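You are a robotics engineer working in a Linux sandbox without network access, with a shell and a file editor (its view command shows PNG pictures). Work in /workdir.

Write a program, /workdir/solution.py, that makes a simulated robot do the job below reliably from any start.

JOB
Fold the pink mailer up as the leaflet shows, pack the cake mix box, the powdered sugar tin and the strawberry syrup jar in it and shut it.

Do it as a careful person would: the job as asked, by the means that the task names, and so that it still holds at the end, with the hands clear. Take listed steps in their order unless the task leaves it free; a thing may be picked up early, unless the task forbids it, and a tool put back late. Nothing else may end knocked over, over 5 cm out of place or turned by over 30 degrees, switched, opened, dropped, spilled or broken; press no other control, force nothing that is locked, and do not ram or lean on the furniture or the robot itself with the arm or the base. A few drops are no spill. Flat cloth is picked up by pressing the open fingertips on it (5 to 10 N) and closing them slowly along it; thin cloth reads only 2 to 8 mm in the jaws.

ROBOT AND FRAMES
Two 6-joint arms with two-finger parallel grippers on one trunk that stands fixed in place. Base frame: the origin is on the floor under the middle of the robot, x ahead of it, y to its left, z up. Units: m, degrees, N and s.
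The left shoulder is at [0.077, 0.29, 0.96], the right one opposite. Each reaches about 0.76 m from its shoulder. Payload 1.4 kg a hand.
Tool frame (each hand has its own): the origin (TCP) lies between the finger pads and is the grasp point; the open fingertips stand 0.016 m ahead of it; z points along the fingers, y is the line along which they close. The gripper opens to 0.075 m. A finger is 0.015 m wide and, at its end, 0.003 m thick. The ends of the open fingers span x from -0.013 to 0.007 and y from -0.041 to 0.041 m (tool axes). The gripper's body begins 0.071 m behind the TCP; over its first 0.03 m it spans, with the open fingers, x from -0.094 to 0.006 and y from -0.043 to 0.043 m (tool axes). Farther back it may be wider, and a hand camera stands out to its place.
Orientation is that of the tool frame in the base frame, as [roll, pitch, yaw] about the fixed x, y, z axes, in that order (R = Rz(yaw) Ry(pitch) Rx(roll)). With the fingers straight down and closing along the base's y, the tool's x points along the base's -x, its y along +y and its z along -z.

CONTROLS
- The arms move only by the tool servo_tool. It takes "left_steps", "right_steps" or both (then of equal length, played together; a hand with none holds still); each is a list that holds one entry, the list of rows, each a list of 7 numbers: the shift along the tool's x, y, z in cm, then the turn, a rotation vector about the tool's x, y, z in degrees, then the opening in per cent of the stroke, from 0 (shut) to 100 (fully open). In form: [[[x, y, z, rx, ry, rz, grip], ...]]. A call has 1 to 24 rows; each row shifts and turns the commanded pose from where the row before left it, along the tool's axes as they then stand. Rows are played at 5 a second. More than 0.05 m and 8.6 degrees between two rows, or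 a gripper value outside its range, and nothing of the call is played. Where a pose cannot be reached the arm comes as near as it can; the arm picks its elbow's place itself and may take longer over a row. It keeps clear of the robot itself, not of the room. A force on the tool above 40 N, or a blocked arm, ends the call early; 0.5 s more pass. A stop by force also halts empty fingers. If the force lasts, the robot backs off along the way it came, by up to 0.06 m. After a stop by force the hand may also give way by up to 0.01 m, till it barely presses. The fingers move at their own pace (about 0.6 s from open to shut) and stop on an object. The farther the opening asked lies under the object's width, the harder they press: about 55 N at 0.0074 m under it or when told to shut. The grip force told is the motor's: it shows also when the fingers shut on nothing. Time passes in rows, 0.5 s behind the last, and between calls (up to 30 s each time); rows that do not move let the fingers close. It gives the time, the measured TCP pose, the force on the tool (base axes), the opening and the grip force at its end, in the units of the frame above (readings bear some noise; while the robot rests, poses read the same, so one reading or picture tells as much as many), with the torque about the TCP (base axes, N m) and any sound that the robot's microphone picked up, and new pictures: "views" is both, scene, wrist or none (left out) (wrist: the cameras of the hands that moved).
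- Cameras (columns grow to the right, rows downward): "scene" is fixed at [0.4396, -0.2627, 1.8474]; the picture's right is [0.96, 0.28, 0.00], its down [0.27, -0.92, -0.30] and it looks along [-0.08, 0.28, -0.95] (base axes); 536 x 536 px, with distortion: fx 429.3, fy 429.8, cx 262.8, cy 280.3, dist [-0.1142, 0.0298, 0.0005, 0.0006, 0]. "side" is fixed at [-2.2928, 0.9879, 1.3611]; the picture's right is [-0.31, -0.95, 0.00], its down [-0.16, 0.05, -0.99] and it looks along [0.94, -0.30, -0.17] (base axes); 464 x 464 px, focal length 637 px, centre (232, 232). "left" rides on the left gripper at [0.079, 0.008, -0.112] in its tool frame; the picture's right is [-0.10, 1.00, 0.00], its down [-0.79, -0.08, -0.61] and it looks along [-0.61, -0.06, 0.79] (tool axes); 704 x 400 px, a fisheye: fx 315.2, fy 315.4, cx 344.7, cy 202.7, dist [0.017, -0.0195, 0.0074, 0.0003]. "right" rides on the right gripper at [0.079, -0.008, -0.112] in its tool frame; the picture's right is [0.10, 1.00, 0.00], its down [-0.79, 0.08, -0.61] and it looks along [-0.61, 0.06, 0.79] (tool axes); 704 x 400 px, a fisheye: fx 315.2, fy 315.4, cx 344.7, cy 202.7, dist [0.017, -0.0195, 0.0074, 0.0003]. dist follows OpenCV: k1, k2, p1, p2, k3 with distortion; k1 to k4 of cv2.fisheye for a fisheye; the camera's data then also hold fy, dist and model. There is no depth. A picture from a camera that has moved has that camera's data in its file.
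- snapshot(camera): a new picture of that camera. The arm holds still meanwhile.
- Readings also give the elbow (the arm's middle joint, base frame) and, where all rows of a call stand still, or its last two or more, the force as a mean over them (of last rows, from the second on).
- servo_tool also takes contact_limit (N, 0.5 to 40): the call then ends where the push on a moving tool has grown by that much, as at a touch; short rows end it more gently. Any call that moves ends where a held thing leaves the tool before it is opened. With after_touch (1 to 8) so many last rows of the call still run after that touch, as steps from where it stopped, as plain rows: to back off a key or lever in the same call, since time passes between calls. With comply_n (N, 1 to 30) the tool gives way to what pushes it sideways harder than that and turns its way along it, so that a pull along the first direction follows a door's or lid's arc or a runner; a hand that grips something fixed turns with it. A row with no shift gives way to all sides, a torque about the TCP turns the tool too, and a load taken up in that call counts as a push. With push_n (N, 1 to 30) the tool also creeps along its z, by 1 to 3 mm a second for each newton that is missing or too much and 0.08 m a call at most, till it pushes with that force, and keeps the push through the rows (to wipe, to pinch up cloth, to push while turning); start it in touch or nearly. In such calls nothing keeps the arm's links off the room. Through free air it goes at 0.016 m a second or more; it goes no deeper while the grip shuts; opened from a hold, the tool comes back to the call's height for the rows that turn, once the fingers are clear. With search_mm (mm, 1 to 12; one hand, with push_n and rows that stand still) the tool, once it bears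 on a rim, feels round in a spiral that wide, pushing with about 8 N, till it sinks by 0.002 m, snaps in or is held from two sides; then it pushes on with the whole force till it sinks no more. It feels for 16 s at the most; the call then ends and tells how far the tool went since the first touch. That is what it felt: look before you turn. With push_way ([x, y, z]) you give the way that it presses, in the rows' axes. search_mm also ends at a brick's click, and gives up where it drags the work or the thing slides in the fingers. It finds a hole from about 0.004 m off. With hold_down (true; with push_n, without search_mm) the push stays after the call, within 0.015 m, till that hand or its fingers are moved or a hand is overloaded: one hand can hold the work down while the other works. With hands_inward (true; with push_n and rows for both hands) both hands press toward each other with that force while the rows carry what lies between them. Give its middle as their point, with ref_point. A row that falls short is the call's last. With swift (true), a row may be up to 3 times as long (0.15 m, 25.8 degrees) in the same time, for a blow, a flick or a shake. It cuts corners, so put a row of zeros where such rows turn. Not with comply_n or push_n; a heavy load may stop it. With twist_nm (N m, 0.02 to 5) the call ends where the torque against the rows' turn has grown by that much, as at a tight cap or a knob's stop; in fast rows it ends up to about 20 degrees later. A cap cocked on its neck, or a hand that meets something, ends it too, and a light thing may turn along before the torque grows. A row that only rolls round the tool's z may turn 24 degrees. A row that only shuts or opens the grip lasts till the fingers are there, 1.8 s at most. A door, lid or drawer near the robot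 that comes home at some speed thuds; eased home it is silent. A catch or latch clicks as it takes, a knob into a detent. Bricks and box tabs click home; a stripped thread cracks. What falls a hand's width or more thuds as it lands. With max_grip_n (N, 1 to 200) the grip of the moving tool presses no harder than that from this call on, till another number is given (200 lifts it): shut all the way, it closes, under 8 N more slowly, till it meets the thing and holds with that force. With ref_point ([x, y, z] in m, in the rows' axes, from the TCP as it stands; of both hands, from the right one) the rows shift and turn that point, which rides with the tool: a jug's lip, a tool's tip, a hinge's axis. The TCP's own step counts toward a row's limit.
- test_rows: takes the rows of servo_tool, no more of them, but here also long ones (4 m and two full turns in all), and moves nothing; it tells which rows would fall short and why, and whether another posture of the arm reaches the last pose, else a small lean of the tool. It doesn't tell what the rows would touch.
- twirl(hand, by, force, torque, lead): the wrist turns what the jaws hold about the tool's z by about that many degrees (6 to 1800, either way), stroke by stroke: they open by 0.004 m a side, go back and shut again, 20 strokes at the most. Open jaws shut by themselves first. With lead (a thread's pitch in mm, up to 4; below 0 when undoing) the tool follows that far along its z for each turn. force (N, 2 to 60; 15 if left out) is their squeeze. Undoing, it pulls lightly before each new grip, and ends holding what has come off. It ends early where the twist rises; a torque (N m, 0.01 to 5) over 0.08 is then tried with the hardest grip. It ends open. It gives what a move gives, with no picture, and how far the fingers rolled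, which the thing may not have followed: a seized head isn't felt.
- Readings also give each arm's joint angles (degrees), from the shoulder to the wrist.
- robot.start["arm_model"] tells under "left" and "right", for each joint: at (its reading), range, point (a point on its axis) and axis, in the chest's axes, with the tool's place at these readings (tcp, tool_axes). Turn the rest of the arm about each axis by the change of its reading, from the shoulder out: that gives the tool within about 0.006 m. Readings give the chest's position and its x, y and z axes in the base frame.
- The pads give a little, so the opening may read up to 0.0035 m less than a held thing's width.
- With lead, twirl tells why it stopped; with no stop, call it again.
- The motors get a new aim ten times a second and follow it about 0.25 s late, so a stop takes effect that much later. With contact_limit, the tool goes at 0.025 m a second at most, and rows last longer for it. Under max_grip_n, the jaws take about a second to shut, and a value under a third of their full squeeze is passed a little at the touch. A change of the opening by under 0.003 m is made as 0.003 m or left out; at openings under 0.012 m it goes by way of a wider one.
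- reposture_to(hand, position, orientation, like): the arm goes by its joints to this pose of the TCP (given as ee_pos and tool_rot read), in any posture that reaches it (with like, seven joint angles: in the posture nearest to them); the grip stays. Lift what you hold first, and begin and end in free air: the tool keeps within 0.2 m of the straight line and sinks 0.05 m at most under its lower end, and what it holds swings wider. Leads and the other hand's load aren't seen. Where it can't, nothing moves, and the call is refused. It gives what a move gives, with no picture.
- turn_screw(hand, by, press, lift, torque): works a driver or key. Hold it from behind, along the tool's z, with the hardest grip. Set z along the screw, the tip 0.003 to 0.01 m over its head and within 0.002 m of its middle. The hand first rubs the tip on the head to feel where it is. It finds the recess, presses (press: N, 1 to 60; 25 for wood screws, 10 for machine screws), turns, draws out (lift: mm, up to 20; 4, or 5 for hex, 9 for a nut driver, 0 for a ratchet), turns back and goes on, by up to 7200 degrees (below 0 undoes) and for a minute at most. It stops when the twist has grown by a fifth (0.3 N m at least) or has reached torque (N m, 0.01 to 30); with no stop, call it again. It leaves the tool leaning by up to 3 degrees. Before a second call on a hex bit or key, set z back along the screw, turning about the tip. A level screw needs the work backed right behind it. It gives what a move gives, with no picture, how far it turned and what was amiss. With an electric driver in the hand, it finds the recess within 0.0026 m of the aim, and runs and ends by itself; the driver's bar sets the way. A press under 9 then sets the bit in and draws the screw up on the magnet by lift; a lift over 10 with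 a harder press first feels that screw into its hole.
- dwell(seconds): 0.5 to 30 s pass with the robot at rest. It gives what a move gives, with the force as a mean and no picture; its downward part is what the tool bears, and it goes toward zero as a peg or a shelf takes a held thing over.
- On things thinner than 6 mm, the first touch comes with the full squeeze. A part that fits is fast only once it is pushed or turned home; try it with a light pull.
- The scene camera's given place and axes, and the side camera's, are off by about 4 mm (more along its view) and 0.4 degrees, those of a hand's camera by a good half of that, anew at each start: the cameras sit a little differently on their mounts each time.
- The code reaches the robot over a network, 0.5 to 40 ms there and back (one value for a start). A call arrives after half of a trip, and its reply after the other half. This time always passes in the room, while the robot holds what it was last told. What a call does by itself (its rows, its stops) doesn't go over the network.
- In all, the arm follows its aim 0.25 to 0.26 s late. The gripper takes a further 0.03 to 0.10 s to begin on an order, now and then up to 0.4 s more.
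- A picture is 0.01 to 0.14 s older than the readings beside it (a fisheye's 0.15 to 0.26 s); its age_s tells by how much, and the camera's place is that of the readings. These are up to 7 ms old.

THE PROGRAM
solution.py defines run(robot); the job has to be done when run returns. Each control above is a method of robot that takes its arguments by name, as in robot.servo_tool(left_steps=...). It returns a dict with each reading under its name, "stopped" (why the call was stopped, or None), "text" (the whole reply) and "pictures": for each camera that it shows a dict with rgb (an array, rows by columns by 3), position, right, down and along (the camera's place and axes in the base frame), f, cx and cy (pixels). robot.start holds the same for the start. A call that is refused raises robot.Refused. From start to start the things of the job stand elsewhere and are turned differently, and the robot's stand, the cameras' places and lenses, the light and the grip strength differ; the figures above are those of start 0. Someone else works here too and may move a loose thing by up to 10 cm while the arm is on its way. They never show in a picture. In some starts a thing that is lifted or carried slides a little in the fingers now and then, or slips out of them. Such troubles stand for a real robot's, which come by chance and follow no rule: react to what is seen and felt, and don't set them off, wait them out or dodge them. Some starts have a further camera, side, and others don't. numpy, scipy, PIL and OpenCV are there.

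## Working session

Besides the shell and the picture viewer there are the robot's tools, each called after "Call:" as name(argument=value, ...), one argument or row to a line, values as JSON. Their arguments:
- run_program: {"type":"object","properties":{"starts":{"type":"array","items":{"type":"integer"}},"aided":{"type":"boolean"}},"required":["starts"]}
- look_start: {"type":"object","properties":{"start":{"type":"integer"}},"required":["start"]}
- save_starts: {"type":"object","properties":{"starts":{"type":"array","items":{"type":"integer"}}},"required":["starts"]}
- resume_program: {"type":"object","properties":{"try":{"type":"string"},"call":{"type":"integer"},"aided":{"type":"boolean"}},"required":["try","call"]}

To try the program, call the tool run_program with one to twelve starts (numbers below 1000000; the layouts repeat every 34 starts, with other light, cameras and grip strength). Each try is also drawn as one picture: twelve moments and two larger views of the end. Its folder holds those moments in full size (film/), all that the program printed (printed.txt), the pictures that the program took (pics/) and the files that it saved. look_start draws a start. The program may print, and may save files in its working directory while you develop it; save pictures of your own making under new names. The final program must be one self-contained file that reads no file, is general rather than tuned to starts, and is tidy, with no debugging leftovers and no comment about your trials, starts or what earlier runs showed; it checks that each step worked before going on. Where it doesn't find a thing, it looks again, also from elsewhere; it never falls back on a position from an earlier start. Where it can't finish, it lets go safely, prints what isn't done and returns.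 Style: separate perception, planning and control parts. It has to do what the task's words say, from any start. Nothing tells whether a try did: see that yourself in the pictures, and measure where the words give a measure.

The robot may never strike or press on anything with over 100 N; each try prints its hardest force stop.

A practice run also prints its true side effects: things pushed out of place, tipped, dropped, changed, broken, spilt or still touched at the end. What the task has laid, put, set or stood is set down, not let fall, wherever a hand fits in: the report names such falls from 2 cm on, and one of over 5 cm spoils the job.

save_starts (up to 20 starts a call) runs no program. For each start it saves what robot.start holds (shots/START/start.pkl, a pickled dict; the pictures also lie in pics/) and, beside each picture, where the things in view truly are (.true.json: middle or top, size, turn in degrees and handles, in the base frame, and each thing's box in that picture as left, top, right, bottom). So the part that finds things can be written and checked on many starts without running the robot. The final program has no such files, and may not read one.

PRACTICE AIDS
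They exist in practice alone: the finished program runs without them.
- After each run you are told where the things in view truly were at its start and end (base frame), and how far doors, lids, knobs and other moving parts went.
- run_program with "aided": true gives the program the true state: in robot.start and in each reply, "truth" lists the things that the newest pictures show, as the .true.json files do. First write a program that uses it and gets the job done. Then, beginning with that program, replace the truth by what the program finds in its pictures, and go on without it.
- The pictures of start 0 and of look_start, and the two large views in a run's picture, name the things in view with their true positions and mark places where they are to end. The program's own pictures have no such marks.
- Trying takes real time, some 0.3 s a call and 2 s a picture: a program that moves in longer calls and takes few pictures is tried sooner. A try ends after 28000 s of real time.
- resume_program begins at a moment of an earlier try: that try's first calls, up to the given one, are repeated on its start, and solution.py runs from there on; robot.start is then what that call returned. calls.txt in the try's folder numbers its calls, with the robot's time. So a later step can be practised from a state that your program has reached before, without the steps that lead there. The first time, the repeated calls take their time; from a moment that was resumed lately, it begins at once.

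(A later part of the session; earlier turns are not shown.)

```bash
cd /workdir; awk '/== 8 /,/== 11 /' runs/096_start287/log.txt | cut -c1-190 | head -120
```

```text
== 8 raise_back[] t=534 call 494 cpu 109
  stand crank (335,-70,-90) 0.10 
 -494  carryR 1.00 (0,-70,45) cam-0 lean(0,-4)
   084  | M(332,-88,-114)
  stand crank (335,-70,-90) 0.10 
 -517  carryR 1.00 (0,-70,45) cam-0 lean(0,-4)
   087  | M(345,-72,-91)
 -536  crankR 0.36 (108,102,45) cam-90 lean(0,15)
     gripped  R e(0,-1,-2) F(-1,3,0) w2.3 g53 | r.baea=90
     cranked  R e(3,-2,0) F(-2,-1,6) w2.3 g53 | M(374,-87,-84) ba=45 li=-4 r.baea=73
     eased  R e(2,-1,1) F(-1,3,4) w2.7 g12 | 
     pin  R e(0,1,2) F(0,3,10) w3.0 g12 | 
     pin  R e(-2,6,7) F(1,2,10) w3.8 g14 | M(370,-90,-84) ba=47 r.baea=76
     eased  R e(3,0,-1) F(-1,0,8) w2.7 g6 | ba=43 r.baea=72
     pin  R e(0,-4,-3) F(0,3,9) w3.0 g7 | ba=50
     pin  R e(2,-14,-11) F(-1,3,5) w3.0 g7 | ba=63 r.baea=74
     pin  R e(2,-15,-11) F(0,1,7) w3.0 g8 | M(366,-91,-84) ba=71
     pin  R e(5,-22,-18) F(0,2,5) w3.0 g6 | ba=86
     stop  R e(5,-23,-19) F(1,3,6) w2.7 g6 | 
     held  R e(5,-23,-19) F(0,3,9) w2.3 g53 | 
 -587   090  c(-44,-12,6) li+3 r.baea-6 l.wi-3 | ba=82
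 -592   091  li+3 r.baea-6 l.wi-3 | ba=87
614 s: done with raising the back wall, carry, carry, crank, tilt_back, tilt_back
== 9 lock_side[] t=614 call 597 cpu 124
 -597  rollL -0.22 (-264,0,6) cam-79 lean(-35,-32)
   092  r.baea-6 | 
!! 623.4 row 4 (left hand): the force on the tool passed its limit at 51 N (the readings are from after the stop)
623 s: roll broke off: stopped in row 4 (left hand): the force on the tool passed its limit at 51 N (the readings are from after the stop); the commanded pose is now the measured one
!? 625.1 l (row 1: the arm would meet the robot's body; short by 0.012 m and 0.0 degrees; anothe
!? 625.1 l (row 1: the arm would meet the robot's body; short by 0.008 m and 0.0 degrees; anothe
REALIGN left True (7,2)
   094  r.frea-5 r.baea-8 | M(364,-95,-84) r.frea=95 l.in=20
 -625  rollL -0.44 (-262,0,12) cam-82 lean(-35,-25)
   095  r.frea-5 r.baea-8 r.ou-4 | 
       x(0)  L e(1,2,3) F(-2,1,-2) w9.9 g0 | l.ou=32 l.ri=12 l.in=44
       x(-1)  L e(2,1,3) F(-3,-1,0) w30.4 g0 | r.baea=76 l.ou=56 l.ri=10 l.in=41
       x(-1)  L e(4,0,3) F(-3,-2,0) w40.3 g0 | l.ou=73 l.ri=8 l.in=35
       x(0)  L e(-6,-1,-7) F(1,1,-1) w31.2 g0 | l.ou=46 l.ri=3 l.in=25
       x(0)  L e(-4,-2,-5) F(0,0,1) w31.2 g0 | 
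       x(0)  L e(2,-2,1) F(-3,0,0) w44.1 g0 | l.ou=73
       x(0)  L e(5,-2,2) F(-2,0,-1) w55.5 g0 | l.ou=90
       x(0)  L e(0,-2,-1) F(-5,-1,2) w58.5 g0 | l.ri=12 l.in=42
       x(0)  L e(-2,-2,-2) F(-4,-1,3) w55.5 g0 | l.ri=25 l.in=50
       x(0)  L e(-2,-2,-1) F(-4,-1,4) w47.5 g0 | l.ri=43 l.in=53
       x(1)  L e(-3,-2,-2) F(-3,-1,4) w37.2 g0 | l.ri=54 l.in=51
       x(1)  L e(2,-2,-1) F(-1,0,4) w34.6 g1 | l.ri=66
       x(1)  L e(2,-5,-2) F(-2,-1,2) w31.5 g0 | l.ri=83
       x(1)  L e(2,-6,-2) F(-2,-2,3) w29.6 g1 | l.ri=96
       x(1)  L e(2,-5,4) F(0,-1,4) w30.0 g1 | l.ri=98 l.in=54
       x(0)  L e(2,0,3) F(-1,1,3) w31.2 g0 | l.in=59
!! 672.8 row 8 (left hand): the held thing left the tool
     closed  L e(2,0,1) F(1,-1,1) w14.1 g0 R e(3,0,-1) F(3,2,7) w2.3 g53 | r.frea=96 l.frea=90 l.ri=70 l.in=106
!? 676.4 l (row 9: the arm would meet the robot's body; short by 0.008 m and 1.0 degrees; no cle
     pressed  L e(2,-8,-4) F(7,-2,23) w14.4 g0 | l.in=110 89.9/69.3/268.8
!? 682.8 l (row 10: the arm would meet the robot's body; short by 0.006 m and 1.0 degrees; no cl
    686.5 serv heard: click, click
     pressed  L e(-1,-8,-6) F(6,-2,24) w15.2 g6 | M(360,-91,-83) fr=87 r.frea=93 l.ri=80 l.in=100 90.3/80.0/270.5
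!! 687.5  w 2: the arm would meet the robot's body; short by 0.004 m and 1.0 degrees)
688 s: roll broke off: a pose could not be reached
!? 689.1 l (row 1: the arm would meet the robot's body; short by 0.031 m and 2.0 degrees; anothe
!? 689.1 l (row 1: the arm would meet the robot's body; short by 0.029 m and 2.0 degrees; anothe
!? 689.1 l (row 1: the arm would meet the robot's body; short by 0.029 m and 2.0 degrees; anothe
!? 689.1 l (row 1: the arm would meet the robot's body; short by 0.025 m and 1.0 degrees; anothe
!? 689.1 l (row 4: the arm would meet the robot's body; short by 0.013 m and 0.0 degrees; anothe
690 s: done with rolling a side in, roll, roll
== 10 lock_side[] t=690 call 707 cpu 133
 -707  seatL 0.84 (-104,10,20) cam-90 lean(0,-34)
!? 690.1 l (row 1: the arm would meet the robot's body; short by 0.026 m and 2.0 degrees; no cle
!? 690.1 l (row 1: the arm would meet the robot's body; short by 0.02 m and 2.0 degrees; no clea
!? 690.1 l (row 6: the arm would meet the robot's body; short by 0.01 m and 0.0 degrees; no clea
!? 690.1 l (row 6: the arm would meet the robot's body; short by 0.006 m and 0.0 degrees; no cle
REALIGN left True (44,12)
   096  096l:129/163 c(2,-15,6) d(1,-32,2) r.baea-7 r.ou-4 | M(350,-82,-80) r.frea=91 r.baea=74 l.ri=84 l.in=95
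  seatL 0.84 (-104,10,20) cam-90 lean(0,-34)
   097  c(-13,29,-2) d(-12,-3,0) r.baea-7 r.ou-3 r.in+6 r.wi-3 | 
  seatL 0.32 (-104,10,20) cam-90 lean(0,-34)
   098  r.baea-7 r.ou-3 r.in+5 | 
!? 699.1 l (row 3: the arm would meet the robot's body; short by 0.007 m and 0.0 degrees; anothe
!? 699.1 l (row 3: the arm would meet the robot's body; short by 0.003 m and 0.0 degrees; anothe
!? 699.1 l (row 4: the arm would meet the robot's body; short by 0.006 m and 1.0 degrees; anothe
!? 699.1 l (row 5: the arm would meet the robot's body; short by 0.009 m and 1.0 degrees; anothe
!? 699.1 l (row 6: the arm would meet the robot's body; short by 0.009 m and 1.0 degrees; anothe
701 s: take_over broke off: a pose is out of reach
   099  r.baea-6 r.ou-3 r.in+5 r.wi-3 | 
  stand box (380,-95,-92) 0.30 
 -736   100  c(8,4,-3) r.baea-3 r.ou-5 r.in+6 r.wi-3 | M(402,-88,-94) r.baea=70
  stand box (380,-95,-92) 0.30 
 -741   101  r.ou-6 r.in+6 r.wi-3 | M(403,-92,-95) ba=88 r.baea=68
  stand box (380,-95,-92) 0.30 
 -746   102  r.ou-7 r.in+7 r.wi-3 | r.baea=66
 -751731 s: back_ear broke off: the hands do not reach there
   103  r.ou-8 r.in+7 r.wi-4 | 
 -754732 s: back_ear broke off: the hands do not reach there
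   104  r.ou-9 r.in+8 r.wi-4 | 
 -757734 s: back_ear broke off: the hands do not reach there
   105  d(-17,-2,0) li-3 r.ou-9 r.in+10 r.wi-4 | 
 -760735 s: roll broke off: the hands do not reach there
   107  fl+7 r.ou-7 r.in+10 r.wi-5 l.wi-3 | 
 -766  seatL 0.90 (-104,10,20) cam-90 lean(0,-34)
   108  li-4 fl+5 r.ou-4 r.in+7 r.wi-4 | 
REALIGN right True (2,0)
   109  d(-12,-1,0) li-3 fl+5 | 
 -784  back_earR 0.39 (148,35,45) cam-98 lean(24,-34)
   110  r.wi-3 | 
     bent  R e(-7,4,6) F(1,-2,1) w0.0 g41 | r.baea=112
   111  d(-16,-5,0) r.wi-3 | r.baea=84
 -796  rollR 0.49 (269,0,4) cam-101 lean(35,-32)
       x(-1)  R e(1,5,3) F(2,1,0) w8.7 g0 | M(393,-88,-95) r.ou=25 r.ri=15 r.in=39
       x(-1)  R e(0,4,3) F(2,-1,1) w30.0 g0 | r.baea=86 r.ou=43 r.in=42
       x(-1)  R e(-2,0,3) F(1,-1,-1) w39.9 g0 | r.baea=87 r.ou=62 r.ri=12 r.in=35
       x(0)  R e(5,-4,-7) F(-1,0,0) w29.6 g0 | r.baea=85 r.ou=40 r.ri=5 r.in=22
       x(0)  R e(5,1,-3) F(1,0,0) w29.6 g0 | r.ou=35 r.in=24
       x(0)  R e(-1,3,0) F(2,1,-1) w44.5 g0 | r.baea=88 r.ou=66
       x(0)  R e(-4,-2,2) F(0,1,-1) w56.2 g0 | r.ou=83
       x(0)  R e(-5,-4,-1) F(2,-3,1) w56.2 g0 | r.baea=90 r.ou=90 r.ri=10 r.in=30
       x(0)  R e(-3,-4,-2) F(2,-2,3) w56.2 g0 | r.ri=28 r.in=43
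       x(0)  R e(-3,-3,0) F(1,0,5) w48.3 g0 | r.ri=45
       x(1)  R e(-3,-3,-1) F(2,0,4) w37.2 g0 | r.ri=59
       x(1)  R e(-5,-4,-1) F(1,-2,3) w34.6 g1 | r.ri=74
       x(1)  R e(-5,-7,-4) F(0,0,3) w31.5 g0 | r.frea=90 r.ri=96 r.in=41
```

```bash
cd /workdir; ls; wc -l src/*.py
```

```text
dev
keep
pics
runs
shots
solution.py
src
start0
states
tools
v
   115 src/a_geometry.py
   127 src/b_robot.py
   130 src/c_mailer.py
   485 src/d_perception.py
   110 src/e_eyes.py
   277 src/f0_planning.py
   619 src/f1_steps.py
   179 src/g_stands.py
   306 src/i_control.py
   554 src/j_moves.py
   286 src/k_job.py
  3188 total
```

```bash
cd /workdir; cat src/k_job.py
```

```text
# ---------------------------------------------------------------------------------------------
# The job
# ---------------------------------------------------------------------------------------------

# How a side may be left by a roll: the angles of its outer wall, rim and inner wall.
SIDE_STATES = [(90, 78, 100), (52, 33, 78), (48, 20, 48), (38, 5, 27), (3, 0, 19)]
# How the lid and its flap may be left by a try at shutting.
LID_STATES = [(90, 90), (57, 70), (33, 60), (3, 35), (3, 70)]
TUCKED = 76     # from this angle of the lid on, its flap is in the box


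class Job(Hands):
    """The steps of the job. Each is checked by a look, and tried again if it did not work."""

    def steps(self):
        return ([('finding the things', self.get_bearings)] +
                [('creasing a side', self.fold, ('inner', side)) for side in SIDES] +
                [('raising the front wall', self.fold, 'front')] +
                [(f'folding a {ear} in', self.fold, (ear, side)) for ear in ('back ear', 'front ear') for side in SIDES] +
                [('raising the back wall', self.raise_back)] +
                [('rolling a side in', self.lock_side)] * len(SIDES) +
                [('packing the goods', self.pack)] * len(GOODS) +
                [('folding a wing', self.fold, ('wing', side)) for side in SIDES] +
                [('shutting the lid', self.close), ('putting the board back', self.put_board_back)])

    def work(self, first=0):
        steps = self.steps()
        for k, (title, step, *args) in list(enumerate(steps))[first:]:
            self.made, self.shunned = [], []
            self.begin(k, step, args)  # dev
            try:
                step(*args)
            except Exception as trouble:
                print(traceback.format_exc()[-600:] if not isinstance(trouble, Trouble) else '', end='')  # dev
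                print(f'Stopped: {trouble}. Not done:', ', '.join(dict.fromkeys(name for name, *_ in steps[k:])))
                break
            print(f"{self.rig.reply['t']:.0f} s: done with {title}", *[move.__name__ for move in self.made], sep=', ')
        self.clear_away()

    def clear_away(self):
        self.withdraw(HANDS)
        try:
            self.go({hand: replace(PARKED[hand], width=OPEN) for hand in HANDS})
        except Trouble as trouble:
            print(f'The arms stay where they are: {trouble}')

    def whim_for(self, move):
        return 0 if move in (self.drag, self.carry) else min(0.12 * self.made.count(move), 0.36)

    def attempt(self, move, *args):
        """Makes a move, in another way if this step has made it before; if it breaks off, the hands withdraw."""
        Option.whim = self.whim_for(move)
        self.made.append(move)
        try:
            return move(*args)
        except Trouble as trouble:
            print(f"{self.rig.reply['t']:.0f} s: {move.__name__} broke off: {trouble}")
            self.shunned += [place_of(self.mailer.pose)] * isinstance(trouble, Barred)
            self.withdraw()
        finally:
            Option.whim = 0
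            self.eyes.pushed(6, 2.5, 1)

    def get_bearings(self):
        """Looks round from high up, and then at the blank from many sides, which shows the arms' errors."""
        views = [self.eyes.view(hand, self.rig.robot.start['pictures'][hand]) for hand in HANDS]
        seen = self.eyes.discover(views)
        for toward, pitch in ((0, 15), (45, 20), (-45, 20)):
            R = rz(toward) @ ry(-pitch) @ DOWN
            views += self.look({hand: [Way(frame(R, (310, 220 * side + toward, 990)), OPEN)] for hand, side in zip(HANDS, SIDES)})
            seen = (seen and self.eyes.follow(views[-2:])) or self.eyes.discover(views[-2:])
        self.survey() if seen else self.sweep_for_blank()
        self.eyes.take_stock(views)
        for swing, pitch, roll, far in ((30, -10, 12, 290), (-35, 15, -15, 270), (-15, -15, 17, 250), (45, 20, -8, 270)):
            views += self.watch(self.mailer.pose[:3, 3], spread=80, swing=swing, pitch=pitch, roll=roll, far=far)
            self.eyes.follow(views[-2:])
        self.eyes.tracker.anchor()
        self.eyes.take_stock(views)
        for target in ((600, -200), (650, 300), (450, -450), (700, 0)):
            if 'board' not in [block.name for block in self.planner.blocks]:
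                views += self.watch(np.array([*target, TABLE]), pitch=20, far=420)
                self.eyes.take_stock(views)
        self.view_board(40)
        self.eyes.mark_table()
        self.home = self.planner.block('board').pose

    def sweep_for_blank(self):
        for target in product((330, 480), (0, 200, -200)):
            if self.eyes.discover(self.watch(np.array([*target, TABLE]), far=450)):
                return
        raise Trouble('the mailer is not to be seen')

    def stand(self, stage):
        """Slides the mailer to where the arms can do a stage of the job, with the board out of its way."""
        target = choose_stand(self.planner, stage, self.shunned)
        if target is None:
            return
        enough = stage_value(self.planner.supposing(mailer=replace(self.mailer, pose=target)), stage, self.planner.floor) - 0.1
        misses = [np.inf] * 2
        for _ in range(8):
            miss = max(np.divide(apart(self.mailer.pose, target), (7, 2.2)))
            if miss < 1 or miss > 0.8 * misses[-2] or (miss < 3.5 and stage_value(self.planner, stage, enough) > enough):
                return
            self.note('stand %s %s %.2f' % (stage, vec(place_of(target)), enough))  # dev
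            by = clearing_shift(self.planner, target)
            if by is None:
                misses.append(miss)
                stop = next_stop(self.planner, target)
                by_wall = self.eyes.tracker.locked or (self.made.count(self.carry) < 3 and carry_plan(self.planner.supposing(floor=0.15), stop).options)
                self.attempt(self.carry if by_wall else self.drag, stop)
                self.survey()
            else:
                self.shift_board(by)

    def shift_board(self, by):
        self.attempt(self.shove, by)
        self.view_board(np.linalg.norm(by))

    def view_board(self, reach):
        """Finds the board and the goods on it anew; gives the names of the goods that are not known."""
        board = self.planner.block('board')
        elsewhere = [b.name for b in self.planner.blocks if b not in riders(self.planner)]
        views, sought = self.locate(board, reach), [good for good in GOODS if good.name not in elsewhere]
        for swing, pitch in ((30, 10), (-30, 25), (None, None)):
            sought = self.eyes.find_goods(sought, views)
            if not sought or swing is None:
                return [good.name for good in sought]
            views = self.glance(board.pose[:3, 3], swing, pitch, 380)

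    def put_board_back(self):
        for _ in range(3):
            by = (self.home - self.planner.block('board').pose)[:3, 3]
            if np.linalg.norm(by) > 25:
                self.shift_board(by)

    def fold(self, name):
        """Folds a panel till it is seen to rest far enough up."""
        stage, crush = kind(name), 22
        for _ in range(8):
            angle = self.mailer.angle(name)
            if angle >= LEAST[stage]:
                return
            if angle < LIFTED and self.made.count(self.pinch_lift) >= 2:
                self.shunned.append(place_of(self.mailer.pose))
            self.stand('box' if stage == 'wing' else stage)
            if stage in ('wing', 'front ear'):
                self.attempt(self.wing if stage == 'wing' else self.front_ear, name[1])
            elif stage == 'inner' or angle < LIFTED:
                self.attempt(self.pinch_lift, name)
            elif stage == 'front':
                self.attempt(self.scoop, name, crush)
                crush = min(crush + 3, 30)
            else:
                self.attempt(self.scoop, name)
            self.survey(name)
        if self.mailer.angle(name) < LEAST[stage] - 3:
            raise Trouble(f'the {stage} does not stay folded')

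    def raise_back(self):
        for _ in range(3):
            if not self.planner.keeper:
                self.stand('crank')
                self.attempt(self.crank)
            if self.planner.keeper:
                self.attempt(self.tilt_back, 87)
            self.survey('back')
            if self.planner.keeper and 85 < self.mailer.angle('back') < 89:
                return
        if not self.planner.keeper or not 83 < self.mailer.angle('back') < 91:
            raise Trouble('the back wall does not stand')

    def lock_side(self):
        """Rolls a side over its two ears till its tabs have clicked into their slots, or it stands all the same."""
        locked = [side for side in SIDES if ('outer', side) in self.eyes.tracker.locked]
        side = -locked[0] if locked else SIDES[HANDS.index(self.planner.keeper)]
        creases, ear, clicks = [(name, side) for name in ('outer', 'rim', 'inner')], ('back ear', side), self.rig.clicks
        for _ in range(6):
            if locked and self.planner.keeper != HANDS[side < 0]:
                self.attempt(self.take_over, -side)
                self.survey(ear)
            if locked:
                self.stand('box')
            rolled = self.mailer.angle(creases[0]) > 80 and sum(map(self.mailer.angle, creases)) > 245
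            if rolled and self.made.count(self.reseat) == 2:
                break
            for last in (105, 112, 120):
                if not rolled and self.mailer.angle(ear) < LEAST['back ear']:
                    self.attempt(self.back_ear, side, last)
                    self.survey(ear)
            self.attempt(self.reseat if rolled else self.roll, side)
            if self.rig.clicks - clicks >= 2:
                break
            self.withdraw()
            views = self.watch(apply(self.mailer.pose, (side * 90, 0, 40)))
            self.eyes.decide(views, [dict(zip(creases, angles)) for angles in SIDE_STATES])
            self.survey()
        else:
            raise Trouble('the tabs of a side do not click in')
        self.eyes.tracker.lock(creases + [('front ear', side), ear] + ['front'] * len(locked))
        if locked:
            self.withdraw(HANDS)
            self.survey()

    def pack(self):
        """Packs the nearest good that is not yet in the box. One that is hard to take is first turned or brought nearer."""
        if not any(block.packed is not None for block in self.planner.blocks):
            self.view_board(30)
        loose = [self.planner.block(good.name) for good in GOODS if self.planner.block(good.name).packed is None]
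        good = min(loose, key=lambda g: min(np.linalg.norm(g.pose[:3, 3] - MOUNT[hand]) for hand in HANDS))
        self.locate(good)
        for _ in range(10):
            Option.whim = self.whim_for(self.transfer)
            move, *args = packing_move(self.planner, good, 0.3 - 0.1 * min(self.made.count(self.transfer), 3))
            if move == 'shift':
                self.shift_board(*args)
            else:
                self.attempt(self.nudge if move == 'turn' else self.transfer, good, *args)
            if self.in_box(good):
                return self.straighten(good)
        raise Trouble(f'the {good.name} could not be packed')

    def straighten(self, good):
        for _ in range(2):
            if misplaced(self.planner, good):
                self.attempt(self.adjust, good)
                if not self.in_box(good):
                    raise Trouble(f'the {good.name} is no longer in the box')

    def in_box(self, good):
        """Looks where a good has got to, and tells whether it is in the box."""
        good.packed = None
        near = np.linalg.norm((good.pose - self.mailer.pose)[:3, 3]) < 130
        if not near or self.eyes.find(good, self.survey(), 18, 15) <= SURE:
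            try:
                self.locate(good)
            except Trouble:
                if not self.mailer.holds(good):
                    raise
                print(f'The {good.name} was let go in the box and is seen nowhere else; it is taken to be in there')
        if self.mailer.holds(good):
            good.packed = inverse(self.mailer.pose) @ good.pose
        return good.packed is not None

    def locate(self, block, reach=30):
        """Finds a thing anew, from other sides and farther round if need be. Gives the views that show it."""
        is_good = block.name in PLACES
        for swing, pitch, far, more in ((0, 20, 300, 0), (0, 15, 380, 100), (30, 25, 400, 130), (-30, 5, 450, 220)):
            views = self.glance(block.pose[:3, 3], swing, pitch, far + block.size[0] / 3)
            if views and self.eyes.find(block, views, reach + more, *((90, 7) if is_good else (30, 0))) > SURE:
                block.pose = self.resting(block.pose) if is_good else block.pose
                return views
        raise Trouble(f'the {block.name} is not to be seen')

    def close(self):
        """Tucks the flap in and presses the lid home, till it is seen to stay down."""
        for _ in range(8):
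            if self.mailer.angle('lid') < TUCKED:
                self.stand('box')
                self.attempt(self.shut)
            else:
                self.attempt(self.press_home)
                if self.lid_is_down():
                    return
            self.view_lid()
        raise Trouble('the lid does not stay shut')

    def view_lid(self):
        """Looks whether the flap is in behind the front wall. If the lid stands open, its wings are seen to."""
        views = self.watch(apply(self.mailer.pose, (0, 0, 70)))
        self.eyes.decide(views, [dict(lid=lid, flap=flap) for lid, flap in LID_STATES])
        if self.mailer.angle('lid') >= TUCKED and self.eyes.follow(views):
            return self.eyes.expect({'lid': 90, 'flap': 90, ('wing', 1): 90, ('wing', -1): 90}, 1)
        self.survey('lid', 'flap')
        if self.mailer.angle('lid') < 15:
            for side in SIDES:
                self.fold(('wing', side))

    def lid_is_down(self):
        views = self.look(profile_plan(self.planner).ways(self.mailer))
        down, *ajar = (self.eyes.misfit(views, dict(lid=lid, flap=179 - lid)) for lid in (91, 82, 74))
        self.note('down %.2f ajar %.2f %.2f' % (down, *ajar))  # dev
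        return down < min(0.25, *ajar)


def run(robot):
    Job(Rig(robot)).work()
```

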